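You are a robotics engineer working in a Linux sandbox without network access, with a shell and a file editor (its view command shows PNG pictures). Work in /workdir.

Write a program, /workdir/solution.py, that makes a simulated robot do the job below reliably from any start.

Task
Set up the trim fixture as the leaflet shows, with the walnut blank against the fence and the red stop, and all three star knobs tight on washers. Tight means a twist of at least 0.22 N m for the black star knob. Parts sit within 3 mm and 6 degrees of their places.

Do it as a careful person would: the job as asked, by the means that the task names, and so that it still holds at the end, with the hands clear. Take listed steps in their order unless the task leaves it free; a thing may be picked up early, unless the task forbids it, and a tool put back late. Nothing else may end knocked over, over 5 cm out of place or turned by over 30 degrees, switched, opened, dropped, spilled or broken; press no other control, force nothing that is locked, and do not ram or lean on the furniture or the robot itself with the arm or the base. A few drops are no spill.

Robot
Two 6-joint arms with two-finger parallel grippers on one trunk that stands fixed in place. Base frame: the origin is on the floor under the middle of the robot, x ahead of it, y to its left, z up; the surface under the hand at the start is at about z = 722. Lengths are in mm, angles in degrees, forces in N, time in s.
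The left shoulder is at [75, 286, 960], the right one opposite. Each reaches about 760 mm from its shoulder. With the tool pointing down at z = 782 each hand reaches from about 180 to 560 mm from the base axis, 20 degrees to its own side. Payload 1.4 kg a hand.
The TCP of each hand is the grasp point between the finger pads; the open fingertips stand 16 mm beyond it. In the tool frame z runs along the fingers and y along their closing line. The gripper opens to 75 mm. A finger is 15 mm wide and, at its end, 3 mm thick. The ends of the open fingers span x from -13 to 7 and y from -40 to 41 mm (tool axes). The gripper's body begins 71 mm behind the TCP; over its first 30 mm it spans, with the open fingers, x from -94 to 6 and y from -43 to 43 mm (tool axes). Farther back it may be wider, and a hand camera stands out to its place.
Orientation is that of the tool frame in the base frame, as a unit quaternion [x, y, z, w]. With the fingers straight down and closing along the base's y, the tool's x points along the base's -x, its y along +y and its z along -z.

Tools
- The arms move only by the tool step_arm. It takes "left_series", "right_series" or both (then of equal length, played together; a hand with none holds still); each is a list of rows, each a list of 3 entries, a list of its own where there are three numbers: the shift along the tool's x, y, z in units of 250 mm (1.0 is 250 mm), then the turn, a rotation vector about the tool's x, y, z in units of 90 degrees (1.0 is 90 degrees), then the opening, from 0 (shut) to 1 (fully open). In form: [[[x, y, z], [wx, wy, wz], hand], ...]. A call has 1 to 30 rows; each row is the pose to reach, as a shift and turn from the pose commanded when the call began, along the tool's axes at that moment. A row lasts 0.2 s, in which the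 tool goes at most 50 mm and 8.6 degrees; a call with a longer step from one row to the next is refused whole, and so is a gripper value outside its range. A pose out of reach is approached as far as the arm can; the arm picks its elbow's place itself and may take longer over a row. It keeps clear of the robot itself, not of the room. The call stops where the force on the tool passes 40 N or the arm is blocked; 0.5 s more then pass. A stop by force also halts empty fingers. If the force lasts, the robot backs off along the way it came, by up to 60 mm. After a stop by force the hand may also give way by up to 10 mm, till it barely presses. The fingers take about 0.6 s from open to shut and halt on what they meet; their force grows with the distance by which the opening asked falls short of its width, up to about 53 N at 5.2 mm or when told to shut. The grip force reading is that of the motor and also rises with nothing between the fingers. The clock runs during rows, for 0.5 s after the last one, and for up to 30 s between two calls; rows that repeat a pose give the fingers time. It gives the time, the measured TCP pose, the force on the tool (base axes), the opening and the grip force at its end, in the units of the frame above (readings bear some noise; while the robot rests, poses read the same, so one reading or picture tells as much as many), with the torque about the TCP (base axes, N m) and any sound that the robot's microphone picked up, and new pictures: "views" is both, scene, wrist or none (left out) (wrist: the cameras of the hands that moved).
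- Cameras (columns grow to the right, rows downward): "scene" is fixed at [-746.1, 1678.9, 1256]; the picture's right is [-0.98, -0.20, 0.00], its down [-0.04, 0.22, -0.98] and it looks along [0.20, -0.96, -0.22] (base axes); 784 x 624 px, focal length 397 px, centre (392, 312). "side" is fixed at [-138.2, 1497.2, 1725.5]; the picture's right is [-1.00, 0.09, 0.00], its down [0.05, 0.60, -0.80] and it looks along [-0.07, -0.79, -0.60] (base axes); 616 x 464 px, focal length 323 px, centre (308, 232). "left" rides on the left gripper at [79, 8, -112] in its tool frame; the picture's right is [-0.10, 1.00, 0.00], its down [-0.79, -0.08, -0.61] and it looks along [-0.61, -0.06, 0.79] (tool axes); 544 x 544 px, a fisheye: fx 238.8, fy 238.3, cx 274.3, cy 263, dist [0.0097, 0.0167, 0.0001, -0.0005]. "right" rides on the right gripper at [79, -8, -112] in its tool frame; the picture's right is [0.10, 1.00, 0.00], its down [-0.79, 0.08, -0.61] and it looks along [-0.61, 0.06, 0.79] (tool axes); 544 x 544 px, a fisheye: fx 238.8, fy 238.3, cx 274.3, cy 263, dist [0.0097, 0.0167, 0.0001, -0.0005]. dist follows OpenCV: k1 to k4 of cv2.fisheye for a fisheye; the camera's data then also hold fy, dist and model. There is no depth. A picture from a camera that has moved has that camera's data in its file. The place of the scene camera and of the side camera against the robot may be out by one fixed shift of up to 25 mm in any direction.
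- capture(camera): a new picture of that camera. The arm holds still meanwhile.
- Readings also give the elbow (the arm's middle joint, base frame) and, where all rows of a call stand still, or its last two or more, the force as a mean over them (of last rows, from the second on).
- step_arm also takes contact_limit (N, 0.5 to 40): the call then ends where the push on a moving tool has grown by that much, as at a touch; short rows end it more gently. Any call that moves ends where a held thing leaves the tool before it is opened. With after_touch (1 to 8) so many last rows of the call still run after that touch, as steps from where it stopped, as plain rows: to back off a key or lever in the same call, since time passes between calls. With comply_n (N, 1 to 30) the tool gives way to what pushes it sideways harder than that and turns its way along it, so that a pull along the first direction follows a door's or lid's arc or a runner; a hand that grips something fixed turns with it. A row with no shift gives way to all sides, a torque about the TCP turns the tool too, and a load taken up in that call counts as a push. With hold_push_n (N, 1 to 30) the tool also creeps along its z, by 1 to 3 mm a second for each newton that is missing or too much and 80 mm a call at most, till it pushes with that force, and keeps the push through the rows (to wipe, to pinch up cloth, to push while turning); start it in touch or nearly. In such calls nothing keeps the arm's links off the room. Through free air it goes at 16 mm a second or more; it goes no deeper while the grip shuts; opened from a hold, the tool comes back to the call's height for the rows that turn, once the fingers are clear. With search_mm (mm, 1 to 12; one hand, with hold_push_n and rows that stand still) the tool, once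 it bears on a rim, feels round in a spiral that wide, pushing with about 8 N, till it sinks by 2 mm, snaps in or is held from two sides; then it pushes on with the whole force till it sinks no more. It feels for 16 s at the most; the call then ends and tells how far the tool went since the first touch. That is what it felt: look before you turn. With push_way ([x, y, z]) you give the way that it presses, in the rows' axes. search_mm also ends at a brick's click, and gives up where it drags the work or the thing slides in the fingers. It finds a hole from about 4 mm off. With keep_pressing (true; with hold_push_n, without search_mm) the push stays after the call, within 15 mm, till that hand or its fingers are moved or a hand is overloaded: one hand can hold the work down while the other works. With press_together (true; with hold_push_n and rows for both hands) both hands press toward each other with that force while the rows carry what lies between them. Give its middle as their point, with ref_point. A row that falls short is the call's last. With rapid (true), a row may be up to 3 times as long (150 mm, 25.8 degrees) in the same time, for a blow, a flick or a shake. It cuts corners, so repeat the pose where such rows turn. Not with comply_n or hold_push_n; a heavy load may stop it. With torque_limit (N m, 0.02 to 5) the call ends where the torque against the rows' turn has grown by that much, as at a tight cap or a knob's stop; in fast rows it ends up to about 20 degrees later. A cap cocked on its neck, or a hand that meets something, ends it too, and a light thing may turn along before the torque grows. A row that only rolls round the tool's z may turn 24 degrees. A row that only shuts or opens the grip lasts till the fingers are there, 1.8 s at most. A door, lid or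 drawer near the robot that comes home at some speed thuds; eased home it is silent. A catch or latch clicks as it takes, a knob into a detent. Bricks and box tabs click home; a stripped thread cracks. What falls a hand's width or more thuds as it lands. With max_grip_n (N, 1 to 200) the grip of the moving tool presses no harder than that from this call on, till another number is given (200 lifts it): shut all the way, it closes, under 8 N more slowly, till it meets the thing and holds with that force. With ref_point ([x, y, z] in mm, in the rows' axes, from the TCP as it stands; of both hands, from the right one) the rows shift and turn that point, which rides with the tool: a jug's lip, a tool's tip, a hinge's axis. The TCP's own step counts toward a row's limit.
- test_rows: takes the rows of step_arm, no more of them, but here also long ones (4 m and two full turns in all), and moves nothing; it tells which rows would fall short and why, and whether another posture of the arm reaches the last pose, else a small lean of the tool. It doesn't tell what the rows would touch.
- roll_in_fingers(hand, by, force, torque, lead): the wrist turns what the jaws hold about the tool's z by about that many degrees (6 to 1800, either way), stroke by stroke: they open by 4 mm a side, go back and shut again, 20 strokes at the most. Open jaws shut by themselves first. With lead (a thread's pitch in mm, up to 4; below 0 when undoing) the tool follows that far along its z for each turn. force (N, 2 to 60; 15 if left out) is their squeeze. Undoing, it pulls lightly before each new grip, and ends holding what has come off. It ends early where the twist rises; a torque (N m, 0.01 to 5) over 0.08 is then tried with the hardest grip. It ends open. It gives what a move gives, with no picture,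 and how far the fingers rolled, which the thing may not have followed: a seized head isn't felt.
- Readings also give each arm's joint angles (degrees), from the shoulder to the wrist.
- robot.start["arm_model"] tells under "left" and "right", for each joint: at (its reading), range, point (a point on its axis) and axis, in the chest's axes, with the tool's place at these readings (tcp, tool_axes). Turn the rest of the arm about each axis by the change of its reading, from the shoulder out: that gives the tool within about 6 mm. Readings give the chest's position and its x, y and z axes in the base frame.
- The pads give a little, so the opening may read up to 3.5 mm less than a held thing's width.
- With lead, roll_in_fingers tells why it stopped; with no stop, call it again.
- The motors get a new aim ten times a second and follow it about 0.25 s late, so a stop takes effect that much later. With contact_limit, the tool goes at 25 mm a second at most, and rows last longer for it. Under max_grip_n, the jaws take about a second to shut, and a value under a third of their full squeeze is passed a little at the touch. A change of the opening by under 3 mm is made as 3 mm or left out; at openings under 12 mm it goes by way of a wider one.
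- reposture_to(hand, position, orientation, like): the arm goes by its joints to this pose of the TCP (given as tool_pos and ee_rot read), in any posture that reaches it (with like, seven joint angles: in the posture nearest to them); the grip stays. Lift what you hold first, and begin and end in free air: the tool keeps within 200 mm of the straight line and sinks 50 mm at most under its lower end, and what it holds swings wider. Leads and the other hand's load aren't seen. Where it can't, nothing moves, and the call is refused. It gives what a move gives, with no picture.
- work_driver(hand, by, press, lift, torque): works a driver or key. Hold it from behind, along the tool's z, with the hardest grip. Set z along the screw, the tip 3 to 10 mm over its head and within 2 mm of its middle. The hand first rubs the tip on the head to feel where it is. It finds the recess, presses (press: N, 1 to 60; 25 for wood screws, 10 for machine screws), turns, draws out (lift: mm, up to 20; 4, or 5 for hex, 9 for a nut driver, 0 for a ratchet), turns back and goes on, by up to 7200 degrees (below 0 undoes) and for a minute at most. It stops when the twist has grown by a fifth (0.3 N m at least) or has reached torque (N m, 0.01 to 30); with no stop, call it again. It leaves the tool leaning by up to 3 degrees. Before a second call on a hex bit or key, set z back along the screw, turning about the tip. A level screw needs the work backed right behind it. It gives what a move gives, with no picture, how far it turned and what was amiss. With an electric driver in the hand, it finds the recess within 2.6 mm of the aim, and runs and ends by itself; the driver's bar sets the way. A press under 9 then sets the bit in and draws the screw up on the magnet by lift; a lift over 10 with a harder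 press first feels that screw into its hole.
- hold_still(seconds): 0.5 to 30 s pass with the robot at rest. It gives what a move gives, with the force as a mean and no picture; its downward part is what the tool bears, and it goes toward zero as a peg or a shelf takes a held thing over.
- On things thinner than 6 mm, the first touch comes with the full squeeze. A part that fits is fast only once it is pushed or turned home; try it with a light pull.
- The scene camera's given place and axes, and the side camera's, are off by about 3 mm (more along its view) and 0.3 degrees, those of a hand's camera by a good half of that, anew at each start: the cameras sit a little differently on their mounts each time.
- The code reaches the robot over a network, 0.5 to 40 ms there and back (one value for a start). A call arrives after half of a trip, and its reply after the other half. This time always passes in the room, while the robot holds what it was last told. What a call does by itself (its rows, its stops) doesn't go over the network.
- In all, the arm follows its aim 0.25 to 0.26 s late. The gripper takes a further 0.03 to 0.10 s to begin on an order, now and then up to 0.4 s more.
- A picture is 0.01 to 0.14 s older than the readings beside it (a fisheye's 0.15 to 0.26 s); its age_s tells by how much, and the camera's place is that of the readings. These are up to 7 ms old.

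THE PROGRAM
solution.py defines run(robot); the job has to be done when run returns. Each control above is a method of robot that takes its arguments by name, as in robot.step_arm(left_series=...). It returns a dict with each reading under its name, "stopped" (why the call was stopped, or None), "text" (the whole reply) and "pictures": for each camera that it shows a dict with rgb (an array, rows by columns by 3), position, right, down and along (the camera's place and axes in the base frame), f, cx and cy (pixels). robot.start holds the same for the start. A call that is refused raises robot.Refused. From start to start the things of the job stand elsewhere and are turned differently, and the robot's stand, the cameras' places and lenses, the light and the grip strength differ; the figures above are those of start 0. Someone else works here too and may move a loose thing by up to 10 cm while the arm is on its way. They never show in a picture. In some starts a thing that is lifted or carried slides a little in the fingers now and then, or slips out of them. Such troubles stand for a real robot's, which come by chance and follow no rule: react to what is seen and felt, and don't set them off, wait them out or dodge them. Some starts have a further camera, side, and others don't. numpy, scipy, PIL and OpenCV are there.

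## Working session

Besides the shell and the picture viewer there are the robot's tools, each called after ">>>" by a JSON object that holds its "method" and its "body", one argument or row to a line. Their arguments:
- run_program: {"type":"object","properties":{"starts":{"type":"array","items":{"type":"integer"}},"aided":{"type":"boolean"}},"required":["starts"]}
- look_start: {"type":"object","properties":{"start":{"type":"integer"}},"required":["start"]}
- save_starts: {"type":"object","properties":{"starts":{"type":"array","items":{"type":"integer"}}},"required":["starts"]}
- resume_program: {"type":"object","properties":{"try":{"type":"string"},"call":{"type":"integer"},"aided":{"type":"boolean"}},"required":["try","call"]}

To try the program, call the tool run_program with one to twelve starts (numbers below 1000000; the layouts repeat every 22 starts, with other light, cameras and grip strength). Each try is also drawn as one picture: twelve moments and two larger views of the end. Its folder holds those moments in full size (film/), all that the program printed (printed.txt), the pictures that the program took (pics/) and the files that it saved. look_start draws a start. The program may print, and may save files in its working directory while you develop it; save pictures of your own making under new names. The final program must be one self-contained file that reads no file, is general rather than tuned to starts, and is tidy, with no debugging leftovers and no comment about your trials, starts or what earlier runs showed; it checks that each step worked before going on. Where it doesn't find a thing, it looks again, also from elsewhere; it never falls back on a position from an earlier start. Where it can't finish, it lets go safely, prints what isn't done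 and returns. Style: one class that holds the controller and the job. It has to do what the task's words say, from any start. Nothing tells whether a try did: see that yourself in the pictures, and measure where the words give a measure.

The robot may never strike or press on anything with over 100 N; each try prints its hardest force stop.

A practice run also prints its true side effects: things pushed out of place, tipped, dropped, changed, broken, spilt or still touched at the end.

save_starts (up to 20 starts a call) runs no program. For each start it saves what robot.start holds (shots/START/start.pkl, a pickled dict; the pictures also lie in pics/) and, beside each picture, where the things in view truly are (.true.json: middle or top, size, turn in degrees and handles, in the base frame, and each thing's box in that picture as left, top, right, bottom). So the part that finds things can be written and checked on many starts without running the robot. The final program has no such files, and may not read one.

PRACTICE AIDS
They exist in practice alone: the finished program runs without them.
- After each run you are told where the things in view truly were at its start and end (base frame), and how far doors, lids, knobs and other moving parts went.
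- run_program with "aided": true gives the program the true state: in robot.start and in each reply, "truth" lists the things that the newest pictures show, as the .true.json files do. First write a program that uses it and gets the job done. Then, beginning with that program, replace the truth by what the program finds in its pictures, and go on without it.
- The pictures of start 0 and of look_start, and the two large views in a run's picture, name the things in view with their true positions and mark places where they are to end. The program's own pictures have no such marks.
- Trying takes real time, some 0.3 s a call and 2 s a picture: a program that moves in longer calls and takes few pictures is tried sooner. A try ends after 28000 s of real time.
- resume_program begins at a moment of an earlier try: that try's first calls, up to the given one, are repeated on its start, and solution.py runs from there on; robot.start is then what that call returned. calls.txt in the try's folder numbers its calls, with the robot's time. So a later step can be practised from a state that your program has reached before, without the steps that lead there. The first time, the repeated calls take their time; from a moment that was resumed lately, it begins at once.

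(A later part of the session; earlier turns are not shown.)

```bash
cd /workdir; cat src/00_head.py src/10_init.py src/20_kin.py
```

```text
"""Sets up the trim fixture with two soft arms, guided by their hand cameras.

Lengths are in mm, angles in degrees and poses are 4 x 4 matrices. All planning is done in the
frame of the parts board: its origin lies on the table under the board's middle, x points away
from the robot and z up. Where the board stands, and how far each arm is from its readings, is
learnt from the pictures while the job goes on.
"""
from types import SimpleNamespace as Record

import cv2
import numpy as np
from scipy.spatial import ConvexHull
from scipy.spatial.transform import Rotation

X, Y, Z = np.eye(3)
DOWN = np.diag([-1.0, 1.0, -1.0])


def unit(v):
    return v / (np.linalg.norm(v, axis=-1, keepdims=True) + 1e-12)


def turn(vector):
    """Rotation matrices for rotation vectors."""
    vector = np.asarray(vector, float)
    flat = Rotation.from_rotvec(vector.reshape(-1, 3), degrees=True).as_matrix()
    return flat.reshape(vector.shape[:-1] + (3, 3))


def frame(place=(0, 0, 0), rotation=np.eye(3)):
    place, rotation = np.asarray(place, float), np.asarray(rotation, float)
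    pose = np.zeros(np.broadcast_shapes(place.shape[:-1], rotation.shape[:-2]) + (4, 4))
    pose[..., :3, :3], pose[..., :3, 3], pose[..., 3, 3] = rotation, place, 1
    return pose


def carry(pose, points):
    """Points of a frame, as seen from outside it."""
    points = np.asarray(points, float)
    origin = pose[..., :3, 3] if points.ndim == 1 else pose[..., None, :3, 3]
    return points @ np.swapaxes(pose[..., :3, :3], -1, -2) + origin


def nudge(pose, step):
    """The pose shifted by step[:3] and turned about its own origin by step[3:]."""
    step = np.asarray(step, float)
    return frame(pose[..., :3, 3] + step[..., :3], turn(step[..., 3:]) @ pose[..., :3, :3])


def between(start, goal):
    """The step that nudges one pose into another."""
    rotation = goal[..., :3, :3] @ np.swapaxes(start[..., :3, :3], -1, -2)
    vector = Rotation.from_matrix(rotation.reshape(-1, 3, 3)).as_rotvec(degrees=True)
    shift = goal[..., :3, 3] - start[..., :3, 3]
    return np.concatenate([shift, vector.reshape(shift.shape)], -1)


def raised(pose, height):
    return frame((0, 0, height)) @ pose


def spread(*deviations):
    """The covariance of independent errors."""
    return np.diag(np.hstack(deviations).astype(float) ** 2)


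def oblong(x0, x1, y0, y1):
    return np.array([(x0, y0), (x1, y0), (x1, y1), (x0, y1)], float)


def circle(radius, middle=(0, 0), count=24):
    angle = np.arange(count) * 2 * np.pi / count
    return np.c_[np.cos(angle), np.sin(angle)] * np.reshape(radius, (-1, 1)) + middle


def extruded(outline, low, high):
    return np.vstack([np.c_[outline, np.full(len(outline), z)] for z in (low, high)])


def convex(points):
    hull = ConvexHull(points)
    return Record(corners=hull.points[hull.vertices], planes=np.unique(hull.equations.round(6), axis=0))


def shape(prisms, holes=(), pieces=None, **more):
    """A body of upright prisms (outline, low, high) with holes (x, y, radius) and convex pieces."""
    pieces = [convex(extruded(*prism)) for prism in pieces or prisms]
    corners = np.vstack([piece.corners for piece in pieces])
    return Record(prisms=prisms, holes=holes, pieces=pieces, corners=corners,
                  radius=np.linalg.norm(corners, axis=1).max(), **more)


def bar(length, width, height, **more):
    cuts = np.linspace(-length / 2, length / 2, 5)
    sides, ends = (-width / 2, width / 2), (-height / 2, height / 2)
    return shape([(oblong(cuts[0], cuts[-1], *sides), *ends)],
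                 pieces=[(oblong(a, b, *sides), *ends) for a, b in zip(cuts, cuts[1:])], **more)


TABLE_HEIGHT = 722.0
BOARD_TOP, PLATE_TOP, STUD_TOP = 12.0, 29.8, 62.0
PIN_HOLES = [(13.0, 100.0), (13.0, -100.0)]
STUDS = [(-59.0, 80.0), (-59.0, -10.0), (-51.2, -112.0)]
STAR = circle(17.25 + 2.75 * np.cos(np.arange(48) * np.pi / 4), count=48)
COMB = np.array([(-75, 3.5), (62, 3.5), (75, 29.5), (-62, 29.5)])
SHAPES = {
    'board': shape([(oblong(-160, 160, -400, 400), 0, BOARD_TOP)]),
    'plate': shape([(oblong(-105, 35, -150, 150), BOARD_TOP, PLATE_TOP)], [(*at, 5.3) for at in PIN_HOLES]),
    'stud': shape([(circle(4), PLATE_TOP, STUD_TOP - 0.5)]),
    'pin block': shape([(oblong(-14, 14, -38, 38), BOARD_TOP, 26)]),
    'washer rail': shape([(oblong(-74, 74, -4, 4), BOARD_TOP, 20)]),
    'pin': shape([(circle(5), -25, 25)], mass=0.033),
    'fence': bar(280, 30, 30, holes=[(100, 0, 5.3), (-100, 0, 5.3)], mass=0.17),
    'stop': shape([(oblong(-22, 22, -35, 35), -8, 8)], [(0, -13, 4.4)], mass=0.05),
    'blank': bar(220, 12, 20, mass=0.035),
    'featherboard': shape([(np.vstack([oblong(-75, 75, -29.5, 3.5)[:3], COMB[[1, 2, 3, 0]]]), -8, 8)],
                          [(45, -14.6, 4.6), (-45, -14.6, 4.6)],
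                          [(oblong(-75, 75, -29.5, 3.5), -8, 8), (COMB, -8, 8)], mass=0.12),
    'washer': shape([(circle(12), -1.5, 1.5)], [(0, 0, 4.5)], mass=0.009),
    'knob': shape([(circle(9.5), -12, -1), (STAR, -1, 12)], [(0, 0, 4)],
                  [(circle(9.5), -12, -1), (STAR[4::8], -1, 12)]
                  + [(STAR[(np.r_[-3:4, 21:28] + first) % 48], -1, 12) for first in (0, 8, 16)], mass=0.025),
}
FIXED = [('board', (0, 0)), ('plate', (0, 0)), ('pin block', (-85, -345)), ('washer rail', (-30, -262))]
FIXED += [('stud', at) for at in STUDS]

LEAFLET_FOOT = 172
RELIEF_MIDDLE = np.array([450, 700])


def resting(kind, *tilts):
    """The poses in which a part lies on the level z = 0 after these turns."""
    rotations = turn(np.array(tilts, float))
    return [frame((0, 0, -(SHAPES[kind].corners @ rotation[2]).min()), rotation) for rotation in rotations]


ROUND = ('pin', 'washer', 'knob')
HALF_TURNS = turn(180 * np.vstack([np.zeros(3), Y, X, Z]))
ROUND_TURNS = (turn(np.arange(0, 180, 15)[:, None] * Z)[:, None] @ HALF_TURNS).reshape(-1, 3, 3)
EQUAL_TURNS = {'pin': ROUND_TURNS, 'washer': ROUND_TURNS, 'knob': turn(np.arange(0, 360, 60)[:, None] * Z),
               'fence': HALF_TURNS, 'blank': HALF_TURNS, 'stop': HALF_TURNS[:2], 'featherboard': HALF_TURNS[:1]}
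RESTS = {'pin': resting('pin', 0 * X, 90 * Y), 'washer': resting('washer', 0 * X),
         'knob': resting('knob', 0 * X, 53 * X, 90 * X, 180 * X), 'fence': resting('fence', 0 * X, 90 * X),
         'blank': resting('blank', 0 * X, 90 * X), 'stop': resting('stop', 0 * X),
         'featherboard': resting('featherboard', 0 * X)}

# Grips: the turn of the closing line from the part's y, the width, the point held, and a cost.
GRIPS = {'pin': [(0, 10, (0, 0, 15), 0)],
         'washer': [(0, 24, (0, 0, 0), 0)],
         'knob': [(0, 35, (0, 0, 5.5), 0), (90, 40, (0, 0, 5.5), 0.5)],
         'fence': [(0, 30, (x, 0, 2), (x / 35) ** 2) for x in range(-60, 61, 15)],
         'blank': [(0, 12, (x, 0, 1), (x / 60) ** 2) for x in range(-80, 81, 20)],
         'stop': [(90, 44, (0, y, 2), (y / 30) ** 2) for y in (-12, 0, 12)] + [(0, 70, (0, 0, 2), 3)],
         'featherboard': [(0, 59, (x, 0, 2), (x / 30) ** 2) for x in range(-45, 46, 15)]}
# Where on the pads that point may lie: tool x and z, and a cost.
PADS = {'pin': [(-1, 5, 0)], 'washer': [(0, 11.5, 0), (0, 14.3, 1), (4, 14.5, 1.5), (-5, 14.5, 1.5)],
        'knob': [(-0.5, 9, 0), (0, 12.5, 0.7)], 'fence': [(-2, 3, 0)], 'blank': [(-1, 8, 0)],
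        'stop': [(-0.5, 9, 0), (0, 11, 0.3)], 'featherboard': [(-0.5, 9, 0), (0, 11, 0.3)]}

# Colours, as soft bounds on sums of log(R/B), log(R/G) and log brightness against the board's grey.
TINTS = {'stop': [((0, 1, 0), 0.42, 9, 0.1), ((-0.6, 1, 0), 0.05, 9, 0.05)],
         'featherboard': [((1, 0, 0), 0.8, 9, 0.15), ((-0.09, 1, 0), -9, 0.165, 0.025)],
         'fence': [((1, 0, 0), 0.44, 0.95, 0.04), ((-0.39, 1, 0), -0.06, 0.05, 0.02), ((1.5, 0, 1), 0.5, 9, 0.12)],
         'blank': [((1, 0, 0), 0.25, 1.4, 0.08), ((-0.3, 1, 0), 0.075, 0.3, 0.02), ((1.2, 0, 1), -9, 0.55, 0.1)],
         'pin': [((1, 0, 0), 0.8, 9, 0.1), ((-0.09, 1, 0), 0.15, 0.42, 0.03), ((0, 0, 1), -1.1, 9, 0.2)],
         'knob': [((0, 0, 1), -9, -0.5, 0.15), ((1, 0, 0), -9, 0.4, 0.1)]}
JAW_ROOM = 6
GRIP_FORCE = 200
CARRY_COST = 3
RELAY_COST = {'pin': 3}

# Cuts through a finger, from its tip back: tool z, the span in x, and the span in y from its pad.
FINGER = [(16, -8, 7, 0, 3), (-12, -36, 8, 0, 5), (-55, -84, 11, 0, 23), (-71, -95, 11, 0, 24)]
HAND = [(oblong(-94, 8, -44, 44), -101, -68), (circle(30, (-44, 0), 12), -215, -101),
        (oblong(-150, -70, -32, 32), -220, -150)]
CAMERA_BODY = (oblong(74, 110, -26, 26), -140, -104)

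JOINTS = [0, 1, 3, 4, 5, 6]
STIFFNESS = np.radians([80, 80, 80, 10, 10, 10])
FRICTION = np.array([0.45, 1.4, 0.8, 0.85, 0.8, 0.75])
PULSE_START = np.array([0.62, 1.8, 1.05, 0.95, 1.0, 0.88])
PULSE_GAIN = np.array([0.8, 0.9, 0.9, 0.65, 0.7, 0.75])

# An arm's hidden errors, where they lie in its estimate, and how large they may be.
OFFSET, SAG, SCALE, STAND, MOUNT, LOCAL = (slice(start, start + 6) for start in range(0, 36, 6))
LOCAL_ERROR = spread([0.8] * 3, [0.25] * 3)
HIDDEN_ERROR = spread([2.0] * 6, [0, 0.15, 0.25, 0.6, 0.6, 0.6], [0.5] * 6, [25, 25, 6, 0.4, 0.4, 2],
                      [1.3] * 3, [0.15] * 3, np.sqrt(np.diag(LOCAL_ERROR)))


class TrimFixture:
    """The controller of both arms and the job that they do."""

    def __init__(self, robot):
        self.robot = robot
        self.reply = robot.start
        self.random = np.random.default_rng(0)
        self.arms = [self.new_arm(name) for name in ('left', 'right')]
        self.fixed = [self.new_thing(kind, frame((*at, 0))) for kind, at in FIXED]
        self.parts = []
        self.hand_clouds = {}

    def new_arm(self, name):
        start = self.robot.start
        model = start['arm_model'][name]
        chest = frame(start['chest position'], np.transpose(start['chest axes']))
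        home = frame(model['tcp'], Rotation.from_matrix(np.transpose(model['tool_axes'])).as_matrix())
        arm = Record(name=name, side=1 if name == 'left' else -1, home=chest @ home,
                     at=np.array(model['at'])[JOINTS], limits=np.array(model['range'])[JOINTS].T,
                     points=carry(chest, np.array(model['point'])[JOINTS]),
                     axes=unit(np.array(model['axis'])[JOINTS] @ chest[:3, :3].T),
                     stand=frame(), hidden=np.zeros(36), doubt=HIDDEN_ERROR.copy(),
                     lean=np.zeros(6), pulse=np.tile(PULSE_START, (2, 1)), opening=75.0, held=None)
        self.read(arm)
        arm.seen_at = arm.joints
        arm.aim = self.forward(arm, arm.joints).pose
        picture = start['pictures'][name]
        axes = np.transpose([picture['right'], picture['down'], picture['along']])
        arm.mount = np.linalg.inv(arm.aim) @ frame(picture['position'], Rotation.from_matrix(axes).as_matrix())
        return arm

    @staticmethod
    def new_thing(kind, pose):
        return Record(kind=kind, shape=SHAPES[kind], pose=pose, placed=False)

    # Kinematics

    @staticmethod
    def forward(arm, joints, stand=frame()):
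        """The tool's pose and Jacobian and the joints' points and axes, for any stack of angles."""
        steps = turn((joints - arm.at)[..., None] * arm.axes)
        links = frame(arm.points - (steps @ arm.points[..., None])[..., 0], steps)
        chain, points, axes = stand, [], []
        for index in range(6):
            chain = chain @ links[..., index, :, :]
            points.append(carry(chain, arm.points[index]))
            axes.append(chain[..., :3, :3] @ arm.axes[index])
        pose, points, axes = chain @ arm.home, np.stack(points, -2), np.stack(axes, -2)
        sweep = np.radians(np.cross(axes, pose[..., None, :3, 3] - points))
        return Record(pose=pose, points=points, axes=axes,
                      jacobian=np.swapaxes(np.concatenate([sweep, axes], -1), -1, -2))

    @staticmethod
    def torques(state, place, force, first=6):
        """What a force at a place asks of the first so many joints, in N m."""
        moments = np.cross(place[..., None, :] - state.points, force) / 1000
        return (moments * state.axes).sum(-1) * (np.arange(6) < first)

    def bending(self, arm, joints):
        """How far the true joint angles lie from their readings, and the terms that make that up."""
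        state = self.forward(arm, joints)
        points = np.moveaxis(state.points, -2, 0)
        masses = [(1.0, (points[1] + points[2]) / 2, 2), (0.9, (points[2] + points[3]) / 2, 3),
                  (0.5, points[4], 5), (0.8, carry(state.pose, (-44, 0, -100)), 6)]
        load = sum(self.torques(state, place, -9.81 * mass * Z, first) for mass, place, first in masses)
        travel = (joints - (0, 50, 65, 55, 90, 0)) / 60
        return arm.hidden[OFFSET] + arm.hidden[SAG] * load + arm.hidden[SCALE] * travel, load, travel

    def state(self, arm, joints=None):
        """Where the arm truly is on the board at these readings, as far as that is known."""
        joints = arm.joints if joints is None else joints
        state = self.forward(arm, joints + self.bending(arm, joints)[0], self.stand(arm))
        state.pose = nudge(state.pose, arm.hidden[LOCAL])
        return state

    @staticmethod
    def stand(arm):
        return nudge(arm.stand, arm.hidden[STAND])

    def tool(self, arm):
        return self.state(arm).pose

    def camera(self, arm):
        return self.tool(arm) @ nudge(arm.mount, arm.hidden[MOUNT])

    def inverse(self, arm, poses, near=None):
        """The readings that bring the tool to these poses, and how many degrees of room they leave."""
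        stand, poses = self.stand(arm), nudge(poses, -arm.hidden[LOCAL])
        if near is None:
            local = np.linalg.inv(stand) @ poses
            wrist = carry(local, (-44, 0, -160)) - arm.points[0]
            bearing = np.degrees(np.arctan2(wrist[..., 1], wrist[..., 0]))
            heading = np.degrees(np.arctan2(-local[..., 0, 1], local[..., 1, 1])) * -1
            near = np.zeros(poses.shape[:-2] + (6,)) + (0, 55, 70, 55, 90, 0)
            near[..., 0], near[..., 5] = -bearing, (heading - bearing + 180) % 360 - 180
        joints = np.array(np.broadcast_to(near, poses.shape[:-2] + (6,)))
        low, high = arm.limits + self.bending(arm, arm.joints)[0]
        low[2] = 22
        weights = np.array([1, 1, 1, 4, 4, 4])
        for _ in range(14):
            state = self.forward(arm, joints, stand)
            error = between(state.pose, poses) * weights
            if np.abs(error).max() < 0.01:
                break
            slope = state.jacobian * weights[:, None]
            back = np.swapaxes(slope, -1, -2)
            step = np.linalg.solve(back @ slope + 0.003 * np.eye(6), back @ error[..., None])[..., 0]
            joints = np.clip(joints + step / np.maximum(1, np.abs(step).max(-1, keepdims=True) / 25), low, high)
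        room = np.minimum(joints - low, high - joints).min(-1)
        room = np.where(np.abs(error).max(-1) < 0.3, room, -1)
        return joints - self.bending(arm, joints - self.bending(arm, joints)[0])[0], room

    def camera_slope(self, arm):
        """How the camera's pose changes with each of the arm's hidden errors."""
        state, stand, camera = self.state(arm), self.stand(arm), self.camera(arm)
        _, load, travel = self.bending(arm, arm.joints)

        def about(pivot, axes):
            lever = np.radians(np.cross(axes.T, camera[:3, 3] - pivot).T)
            return np.block([[axes, lever], [np.zeros((3, 3)), axes]])

        at_tool = about(state.pose[:3, 3], np.eye(3))
        by_joint = at_tool @ state.jacobian
        return np.hstack([by_joint, by_joint * load, by_joint * travel, about(stand[:3, 3], np.eye(3)),
                          about(camera[:3, 3], state.pose[:3, :3]), at_tool])

    @staticmethod
    def forget(arm):
        """Lets the local part of the arm's error fade with the way gone since its last picture."""
        kept = np.ones(36)
        kept[LOCAL] = 0.9 * np.exp(-np.abs(arm.joints - arm.seen_at).max() / 30)
        arm.hidden = arm.hidden * kept
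        arm.doubt = arm.doubt * np.outer(kept, kept)
        arm.doubt[LOCAL, LOCAL] += LOCAL_ERROR * (1 - kept[-1] ** 2)
        arm.seen_at = arm.joints
```

```bash
cd /workdir; cat src/30_motion.py src/40_vision.py
```

```text
    # Motion

    def read(self, arm):
        """Takes the arm's readings from the last reply; the tool's place sharpens its rounded angles."""
        joints = np.array(self.reply[arm.name + '_joint angles'], float)[JOINTS]
        state = self.forward(arm, joints)
        slope = state.jacobian[:3]
        miss = self.reply[arm.name + '_tool_pos'] - state.pose[:3, 3]
        arm.joints = joints + slope.T @ np.linalg.solve(slope @ slope.T + 6 * np.eye(3), miss)
        arm.width = self.reply[arm.name + '_width']
        arm.force = np.array(self.reply[arm.name + '_contact_force'])

    def take_aim(self, arm, joints):
        """Sends the arm to an absolute aim, so that the program knows what the motors were told."""
        arm.aim = self.forward(arm, joints).pose
        self.robot.reposture_to(hand=arm.name, position=arm.aim[:3, 3].tolist(),
                                orientation=Rotation.from_matrix(arm.aim[:3, :3]).as_quat().tolist())
        self.reply = self.robot.hold_still(seconds=0.5)
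        self.read(arm)

    def play(self, arm, rows, views='none', **options):
        """Plays rows of joint aims, with what the held part weighs made up for."""
        rows = np.array(rows) + arm.lean
        if arm.held:
            state = self.state(arm)
            rows -= self.torques(state, arm.held.pose[:3, 3], -9.81 * arm.held.shape.mass * Z) / STIFFNESS
        aims = self.forward(arm, np.clip(rows, arm.limits[0] + 0.3, arm.limits[1] - 0.3)).pose
        for first in range(0, len(aims), 30):
            steps = between(frame(), np.linalg.inv(arm.aim) @ aims[first:first + 30])
            series = [[(step[:3] / 250).tolist(), (step[3:] / 90).tolist(), arm.opening / 75] for step in steps]
            self.reply = self.robot.step_arm(**{arm.name + '_series': series}, views=views, rapid=True, **options)
            arm.aim = aims[first + len(steps) - 1]
            self.read(arm)
            if arm.held:
                arm.held.pose = self.camera(arm) @ arm.grasp
            if self.reply['stopped']:
                reason = self.reply['stopped']
                self.take_aim(arm, arm.joints - (0, 2, 0, 0, 0, 0))
                raise RuntimeError(f'the {arm.name} arm was stopped: {reason}')

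    def rows_along(self, arm, waypoints, speed):
        """Rows through joint waypoints that start and end gently and lead each joint by its friction."""
        waypoints = np.array(waypoints)
        poses = self.forward(arm, waypoints).pose
        lengths = np.maximum(np.linalg.norm(np.diff(poses[:, :3, 3], axis=0), axis=1),
                             np.abs(np.diff(waypoints, axis=0)).max(1) * 4) + 1e-6
        along = np.r_[0, np.cumsum(lengths)]
        phase = np.linspace(0, 1, int(along[-1] / speed) + 4)
        eased = along[-1] * (phase - 0.7 * np.sin(2 * np.pi * phase) / (2 * np.pi))
        rows = np.transpose([np.interp(eased, along, column) for column in waypoints.T])
        half = (len(rows) + 1) // 2
        ways = np.array([rows[min(index + 2, len(rows) - 1)] - rows[max(index - half // 2 - 2, 0)]
                         for index in range(len(rows))])
        whole = waypoints[-1] - waypoints[0]
        ways = np.where(np.abs(ways) > 0.15, ways, whole * (np.abs(whole) > 0.15))
        return list(rows + np.sign(ways) * FRICTION)

    def follow(self, arm, *legs):
        """Moves through legs of (joint waypoints, mm a row) and leaves the motors slack at the end."""
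        rows, joints = [], arm.joints
        for waypoints, speed in legs:
            rows += self.rows_along(arm, [joints, *waypoints], speed)
            joints = waypoints[-1]
        self.play(arm, rows + [rows[-1]] * 2 + [joints])

    def line(self, arm, goal, start=None, near=None):
        """Joint waypoints on a straight line, as far as the arm reaches along it."""
        start = self.tool(arm) if start is None else start
        poses = nudge(start, between(start, goal) * np.linspace(0.2, 1, 5)[:, None])
        joints, room = self.inverse(arm, poses, arm.joints if near is None else near)
        return joints if room.min() >= 0 else joints[:max(1, np.argmax(room < 0))]

    def slide(self, arm, goal, speed=12):
        self.follow(arm, (self.line(arm, goal), speed))

    def travel(self, arm, goal):
        """Goes to these joint angles over everything on the table."""
        ground = self.relief(12, [arm.held])
        points = np.vstack([self.hand_points(arm.opening), self.held_points(arm)])
        phase = np.linspace(0, 1, 21)[1:, None]
        for arch in (0, 4, 8, 14, 22, 32):
            path = arm.joints + (goal - arm.joints) * np.clip(phase * 1.25 - 0.125, 0, 1)
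            path[:, 1] -= arch * np.minimum(1, 10 * np.minimum(phase, 1 - phase))[:, 0]
            gaps = self.clearance(ground, self.state(arm, np.vstack([arm.joints, path])).pose, points)
            distance = np.abs(goal - arm.joints).max()
            if gaps[2:-2].min() > min(30, min(gaps[0], gaps[-1]) - 2 + distance):
                break
        self.follow(arm, (path, 45))

    def pulse(self, arm, error, point, spin=0.5, height=0.5):
        """Corrects a small error of a point that rides with the tool, by one kick of the joints.

        The wrist's joints take fine steps and the large ones coarse steps, so the wrist goes first.
        """
        state = self.state(arm)
        slope = state.jacobian.copy()
        slope[:3] += np.radians(np.cross(slope[3:].T, point - state.pose[:3, 3]).T)
        weights = np.array([1, 1, height, 1.0, 1.0, spin])
        slope, error = slope * weights[:, None], error * weights
        step, used = np.zeros(6), np.ones(6, bool)
        for least in ((0.12, 0.18, 0.25, 0, 0, 0), (0.1, 0.12, 0.15, 0.05, 0.05, 0.1), 0):
            step = np.linalg.solve((slope * used).T @ (slope * used) + spread([0.7, 0.5, 0.5, 0.1, 0.1, 0.1]),
                                   (slope * used).T @ error)
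            used &= np.abs(step) > least
        start, way, size = arm.joints, np.sign(step) * used, np.abs(step)
        if size.max() > 2.5:
            self.follow(arm, ([start + step], 10))
            return
        row, column = (way > 0).astype(int), np.arange(6)
        kick = start + way * (arm.pulse[row, column] + size + (1 / PULSE_GAIN - 1) * np.minimum(size, 0.8))
        self.play(arm, [start, kick, kick, start + step])
        gone = (arm.joints - start) * way
        short = np.where(gone < 0.03, np.maximum(size, 0.2), size - gone)
        learnt = arm.pulse[row, column] + 0.5 * np.clip(short, -0.5, 0.5) * used
        arm.pulse[row, column] = np.clip(learnt, 0.5 * PULSE_START, 2 * PULSE_START)

    def settle(self, arm, goal, across=1.0, upright=1.5, tries=5):
        """Brings the tool to a pose close by, going by the readings."""
        for _ in range(tries):
            tool = self.tool(arm)
            error = between(tool, goal)
            if np.hypot(*error[:2]) < across and abs(error[2]) < upright and np.abs(error[3:]).max() < 1.2:
                break
            self.pulse(arm, error, tool[:3, 3], height=across / upright)

    def grip(self, arm, opening, force=200):
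        arm.opening = float(np.clip(opening, 0, 75))
        self.play(arm, [arm.joints] * 5, max_grip_n=force)

    def look(self, arm):
        """Takes a picture with the arm at rest and finds the camera in it."""
        self.play(arm, [arm.joints], views='wrist')
        self.forget(arm)
        view = self.new_view(arm, self.reply['pictures'][arm.name])
        self.locate(view)
        if arm.held:
            arm.held.pose = self.camera(arm) @ arm.grasp
        return view

    # Pictures

    @staticmethod
    def project(view, points):
        local = (points - view.pose[:3, 3]) @ view.pose[:3, :3]
        across = np.hypot(local[..., 0], local[..., 1]) + 1e-9
        angle = np.arctan2(across, local[..., 2])
        return local[..., :2] * (angle * np.polyval(view.lens, angle ** 2) / across)[..., None] * view.focal + view.centre

    @staticmethod
    def rays(view, pixels):
        flat = (pixels - view.centre) / view.focal
        angle = radius = np.hypot(flat[..., 0], flat[..., 1]) + 1e-9
        for _ in range(6):
            angle = radius / np.polyval(view.lens, angle ** 2)
        local = np.concatenate([flat * (np.sin(angle) / radius)[..., None], np.cos(angle)[..., None]], -1)
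        return local @ view.pose[:3, :3].T

    def on_level(self, view, pixels, height):
        """Where the rays through these pixels meet a level."""
        rays, eye = self.rays(view, pixels), view.pose[:3, 3]
        return eye + rays * ((height - eye[2]) / np.minimum(rays[..., 2], -1e-3))[..., None]

    @staticmethod
    def sample(image, pixels):
        grid = pixels.reshape(len(pixels), -1, 2).astype(np.float32)
        values = cv2.remap(image, grid, None, cv2.INTER_LINEAR, borderMode=cv2.BORDER_CONSTANT)
        return values.reshape(pixels.shape[:-1] + image.shape[2:])

    def cover(self, view, pieces, margin=0):
        """The pixels that these convex clouds of points cover."""
        mask = np.zeros(view.image.shape[:2], np.uint8)
        for piece in pieces:
            outline = cv2.convexHull((self.project(view, piece) * 16).astype(np.int32))
            cv2.fillConvexPoly(mask, outline, 1, shift=4)
        return cv2.dilate(mask, np.ones((2 * margin + 1,) * 2, np.uint8)) > 0

    @staticmethod
    def finger_pieces(width):
        pieces = []
        for side in (1, -1):
            cuts = [np.c_[oblong(x0, x1, y0, y1) + (0, width / 2), np.full(4, z)] * (1, side, 1)
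                    for z, x0, x1, y0, y1 in FINGER]
            pieces += [np.vstack(pair) for pair in zip(cuts, cuts[1:])]
        return pieces

    def new_view(self, arm, picture):
        """A picture of a hand camera, with the pixels that the hand itself leaves free."""
        view = Record(arm=arm, pose=self.camera(arm), lens=np.r_[picture['dist'][::-1], 1], tints={},
                      focal=np.array([picture['f'], picture['fy']]), centre=np.array([picture['cx'], picture['cy']]),
                      image=cv2.GaussianBlur(picture['rgb'].astype(np.float32), (0, 0), 0.6))
        rows, columns = np.indices(view.image.shape[:2])
        inside = np.hypot(columns - view.centre[0], rows - view.centre[1]) < 1.09 * view.focal[0]
        carriage = oblong(-95, 11, -arm.width / 2 - 24, max(44, arm.width / 2 + 24)) * (1, arm.side)
        hand = self.finger_pieces(arm.width) + [extruded(*prism) for prism in HAND + [(carriage, -72, -63)]]
        view.free = inside & ~self.cover(view, [carry(self.tool(arm), piece) for piece in hand], 4)
        return view

    def tint(self, view, kind):
        """How much each pixel has the colour of this kind of part, from 0 to 1."""
        if not view.tints:
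            grid = np.stack(np.meshgrid(np.arange(-150, 151, 10), np.arange(-390, 391, 10), [BOARD_TOP]), -1)
            grid = grid.reshape(-1, 3)
            pixels = self.project(view, grid[~self.hidden_by(self.fixed[1], view.pose[:3, 3], grid, 3)])
            colours = self.sample(view.image, pixels)[self.sample(view.free.astype(np.float32), pixels) > 0.99]
            grey = np.median(colours, 0) if len(colours) > 20 else np.full(3, 120.0)
            red, green, blue = np.moveaxis(np.log((view.image + 2) / (grey + 2)), -1, 0)
            view.tints[None] = np.dstack([red - blue, red - green, np.maximum(red, blue)]).astype(np.float32)
        if kind not in view.tints:
            tint = 1
            for weights, low, high, soft in TINTS[kind]:
                value = view.tints[None] @ np.float32(weights)
                tint = tint * np.clip(0.5 + np.minimum(value - low, high - value) / (2 * soft), 0, 1)
            view.tints[kind] = tint
        return view.tints[kind]

    # Edges

    @staticmethod
    def edges(thing, eye):
        """Short lengths of the edges that face the eye: middles, ways, and kinds.

        Kind 1 is part of the outline and 2 the rim of a hole; both have their inside on the left.
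        """
        eye = carry(np.linalg.inv(thing.pose), eye)
        runs = []
        for outline, low, high in thing.shape.prisms:
            ahead = np.roll(outline, -1, 0)
            way = unit(ahead - outline)
            front = ((eye[:2] - outline) * way[:, ::-1] * (1, -1)).sum(1) > 0
            for level, sense, facing in ((high, 1, eye[2] > high), (low, -1, eye[2] < low)):
                ends = [np.c_[points, np.full(len(points), level)][front | facing] for points in (outline, ahead)]
                runs.append((*ends[::sense if facing else -sense], (front != facing)[front | facing]))
            before = np.roll(front, 1)
            sharp = (way * np.roll(way, 1, 0)).sum(1) < 0.6
            shown = (front != before) | (front & sharp & (len(outline) < 12))
            heights = np.where(before[shown, None], (low, high), (high, low)).T
            runs.append((*(np.c_[outline[shown], z] for z in heights), (front != before)[shown]))
        top, bottom = thing.shape.corners[:, 2].max(), thing.shape.corners[:, 2].min()
        for x, y, radius in thing.shape.holes:
            rim = np.c_[circle(radius, (x, y), 16), np.full(16, top if eye[2] > top else bottom)]
            runs.append((rim, np.roll(rim, -1 if eye[2] > top else 1, 0), np.full(16, 2)))
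        starts, ends, kinds = (np.concatenate(column) for column in zip(*runs))
        counts = np.maximum(1, np.linalg.norm(ends - starts, axis=1) // (2.9 + thing.shape.radius / 200)).astype(int)
        run = np.repeat(np.arange(len(counts)), counts)
        ways = (ends - starts)[run] / counts[run, None]
        middles = starts[run] + ways * (np.arange(len(run)) - (np.cumsum(counts) - counts)[run] + 0.5)[:, None]
        return carry(thing.pose, middles), ways @ thing.pose[:3, :3].T, kinds[run]

    @staticmethod
    def hidden_by(thing, eye, points, margin):
        """Which points lie behind or within the thing, made thicker by the margin."""
        back = np.linalg.inv(thing.pose)
        eye, points = carry(back, eye), carry(back, points)
        hidden = np.zeros(len(points), bool)
        near = np.linalg.norm(np.cross(unit(points - eye), eye), axis=1) < thing.shape.radius + 2
        for piece in thing.shape.pieces if near.any() else ():
            normals = piece.planes[:, :3]
            rate = (points[near] - eye) @ normals.T
            cross = (margin - piece.planes[:, 3] - normals @ eye) / np.where(np.abs(rate) < 1e-9, 1e-9, rate)
            hidden[near] |= np.where(rate < 0, cross, 0).max(1) < np.where(rate >= 0, cross, 1).min(1).clip(max=1)
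        return hidden

    def probe(self, view, things, pivot, doubt):
        """Seeks the visible edges of these things in the picture, each across its own way."""
        eye = view.pose[:3, 3]
        found = [self.edges(thing, eye) for thing in things]
        names = np.repeat([thing.kind for thing in things], [len(points) for points, _, _ in found])
        points, ways, kinds = (np.concatenate(column) for column in zip(*found))
        free = view.free.astype(np.float32)
        shown = (self.sample(free, self.project(view, points)) > 0.5) & ((names != 'board') | (points[:, 2] > 11))
        for other in self.fixed + self.parts:
            loose = all(other is not thing for thing in things + self.fixed)
            margin = 1.0 if loose and things[0] is self.fixed[0] else -0.3
            shown[shown] = ~self.hidden_by(other, eye, points[shown], margin) if shown.any() else False
        if not shown.any():
            return None
        points, ways, kinds, names = points[shown], ways[shown], kinds[shown], names[shown]
        pixels = self.project(view, points)
        along = (self.project(view, points + ways / 100) - pixels) * 100
        share = np.minimum(1, np.linalg.norm(along, axis=1) / 4)
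        along = unit(along)
        across = along[:, ::-1] * (-1, 1)
        slope = ((self.project(view, points + np.eye(3)[:, None] / 100) - pixels) * across).sum(-1).T * 100
        slope = np.c_[slope, np.radians(np.cross(points - pivot, slope))]
        reach = int(np.clip(2.5 * np.percentile(np.sqrt((slope @ doubt * slope).sum(1)), 80), 4, 60))
        offsets = np.arange(-reach - 2.0, reach + 3)
        line = pixels[:, None] + across[:, None] * offsets[:, None]
        colour = sum(self.sample(view.image, line + side * along[:, None]) for side in (-1.3, 0, 1.3)) / 3
        change = (colour[:, 2:] - colour[:, :-2]) / 2
        strength = np.sqrt((change ** 2).mean(-1) + 3 * change.var(-1))
        outward_lighter = ((kinds == 2) & (names != 'washer')) | ((kinds == 1) & (names == 'stud'))
        strength[outward_lighter] = change[outward_lighter].mean(-1)
        strength[names == 'board'] = change[names == 'board'] @ (0.8, 0, -0.8)
        strength = np.maximum(strength, 0) * (self.sample(free, line[:, 1:-1]) > 0.99)
        before, here, after = strength[:, :-2], strength[:, 1:-1], strength[:, 2:]
        peaks = (here > before) & (here >= after) & (before > 0) & (after > 0)
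        contrast = peaks * here / (colour[:, 2:-2].mean(-1) + 25)
        weight = contrast ** 2 / (contrast ** 2 + 0.03 ** 2) * (contrast > 0.01)
        if things[0].kind in TINTS:
            tint = self.sample(self.tint(view, things[0].kind), line)
            inner, outer = tint[:, :-4], tint[:, 4:]
            weight *= np.where(kinds[:, None] == 1, 0.15 + 0.85 * inner * (1 - 0.7 * outer), 0.7)
        best = np.argsort(-weight * (1 + contrast), 1)[:, :4]
        shift = offsets[2:-2] + np.clip((before - after) / 2 / np.minimum(before - 2 * here + after, -1e-9), -0.5, 0.5)
        return Record(shift=np.take_along_axis(shift, best, 1), weight=np.take_along_axis(weight, best, 1),
                      share=share, slope=slope, reach=np.full(len(share), reach))

    @staticmethod
    def agreement(edges, steps, blur):
        misfit = edges.shift - (steps @ edges.slope.T)[..., None]
        return edges.weight * edges.share[:, None] / (1 + (misfit / blur) ** 2) ** 2

    def descend(self, edges, step, mean, sureness, blurs):
        """Robust least squares from one first guess: the step, its information, and its merit."""
        rows = np.arange(len(edges.share))
        for blur in blurs:
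            agreement = self.agreement(edges, step, blur)
            best = agreement.argmax(1)
            weighted = edges.slope.T * agreement[rows, best] / 0.8 ** 2
            information = weighted @ edges.slope
            step = np.linalg.solve(information + sureness, weighted @ edges.shift[rows, best] + sureness @ mean)
        merit = self.agreement(edges, step, blurs[-1]).max(1).sum()
        return Record(step=step, information=information, merit=merit, count=edges.share.sum(),
                      rank=merit - (step - mean) @ sureness @ (step - mean) / 2)

    def align(self, views, things, pivot, doubt):
        """Finds the motion about the pivot that lays the things' edges on those in the pictures."""
        sureness, moved, fit = np.linalg.inv(doubt), frame(pivot), None
        for _ in range(4):
            back = frame(pivot) @ np.linalg.inv(moved)
            probes = [self.probe(Record(**{**vars(view), 'pose': back @ view.pose}), things, pivot, doubt)
                      for view in views]
            probes = [vars(probe) for probe in probes if probe]
            if not probes:
                return None
            edges = Record(**{key: np.concatenate([probe[key] for probe in probes]) for key in probes[0]})
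            mean, reach = between(frame(pivot), back @ frame(pivot)), edges.reach.max()
            if reach > 5:
                guesses = self.random.multivariate_normal(np.zeros(6), doubt, 20 * reach + 100)
                guesses[0] = 0
                few = Record(**{key: value[::1 + len(value) // 300] for key, value in vars(edges).items()})
                order = np.argsort(-self.agreement(few, guesses, reach / 5).max(-1).sum(-1))[:10]
                fits = [self.descend(edges, guess, mean, sureness, np.geomspace(reach * 0.3, 1.5, 8))
                        for guess in guesses[order]]
                fit = max(fits, key=lambda candidate: candidate.rank)
            else:
                fit = self.descend(edges, np.zeros(6), mean, sureness, [2, 1.5, 1, 1, 0.8, 0.8])
            moved = moved @ frame(fit.step[:3], turn(fit.step[3:]))
            doubt = doubt / 9
            if reach <= 5 and np.abs(edges.slope @ fit.step).max() < 0.7:
                break
        fit.motion = moved @ np.linalg.inv(frame(pivot))
        return fit

    def locate(self, view):
        """Finds the camera by the board's edges, and learns the arm's errors from that."""
        arm = view.arm
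        slope = self.camera_slope(arm)
        expected = slope @ arm.doubt @ slope.T
        fit = self.align([view], self.fixed, view.pose[:3, 3], expected)
        view.located = bool(fit) and fit.merit > max(25, 0.15 * fit.count)
        if view.located:
            found = np.linalg.inv(fit.motion) @ view.pose
            noise = np.linalg.inv(fit.information + 1e-6 * np.eye(6)) * 2
            gain = arm.doubt @ slope.T @ np.linalg.inv(expected)
            for _ in range(2):
                arm.hidden = arm.hidden + gain @ between(self.camera(arm), found)
            arm.doubt = arm.doubt - arm.doubt @ slope.T @ np.linalg.solve(expected + noise, slope @ arm.doubt)
            view.pose = found
        return fit

    def find_board(self, views):
        """Seeks the grey board on the wooden table; the pose found is in the views' own frame."""
        cell = 6
        xs, ys = np.arange(150, 960, cell), np.arange(-900, 901, cell)
        grid = np.stack(np.meshgrid(xs, ys, [TABLE_HEIGHT + BOARD_TOP], indexing='ij'), -1)[:, :, 0]
        greyness = 0
        for view in views:
            pixels = self.project(view, grid)
            colour = self.sample(view.image, pixels)
            warmth = (colour[..., 0] - colour[..., 2]) / (colour[..., 0] + colour[..., 2] + 20)
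            light = colour.mean(-1) * (self.sample(view.free.astype(np.float32), pixels) > 0.99)
            usable = light > 0.4 * np.percentile(light, 95)
            low, high = np.percentile(warmth[usable], (5, 60))
            greyness = greyness + np.clip(((low + high) / 2 - warmth) / (high - low) * 3, -1, 1) * usable
        offsets = np.stack(np.meshgrid(*[np.arange(-80, 81) * cell] * 2, [0], indexing='ij'), -1)[:, :, 0]
        found = []
        for yaw in range(-45, 46, 3):
            beyond = (np.abs(offsets @ turn(yaw * Z)) - (160, 400, 100)).max(-1)
            template = np.select([beyond < -50, beyond < 0, beyond < 50], [0.3, 1, -1]).astype(np.float32)
            match = cv2.filter2D(greyness.astype(np.float32), -1, template, borderType=cv2.BORDER_CONSTANT)
            row, column = np.unravel_index(match.argmax(), match.shape)
            found.append((match.max() / np.abs(template).sum(), xs[row], ys[column], yaw))
        match, x, y, yaw = max(found)
        return frame((x, y, TABLE_HEIGHT), turn(yaw * Z)), match

    def refine(self, part, views, doubt):
        """Fits a part's pose to its edges in the pictures."""
        fit = self.align(views, [part], part.pose[:3, 3], doubt)
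        if fit:
            part.pose = fit.motion @ part.pose
        return fit
```

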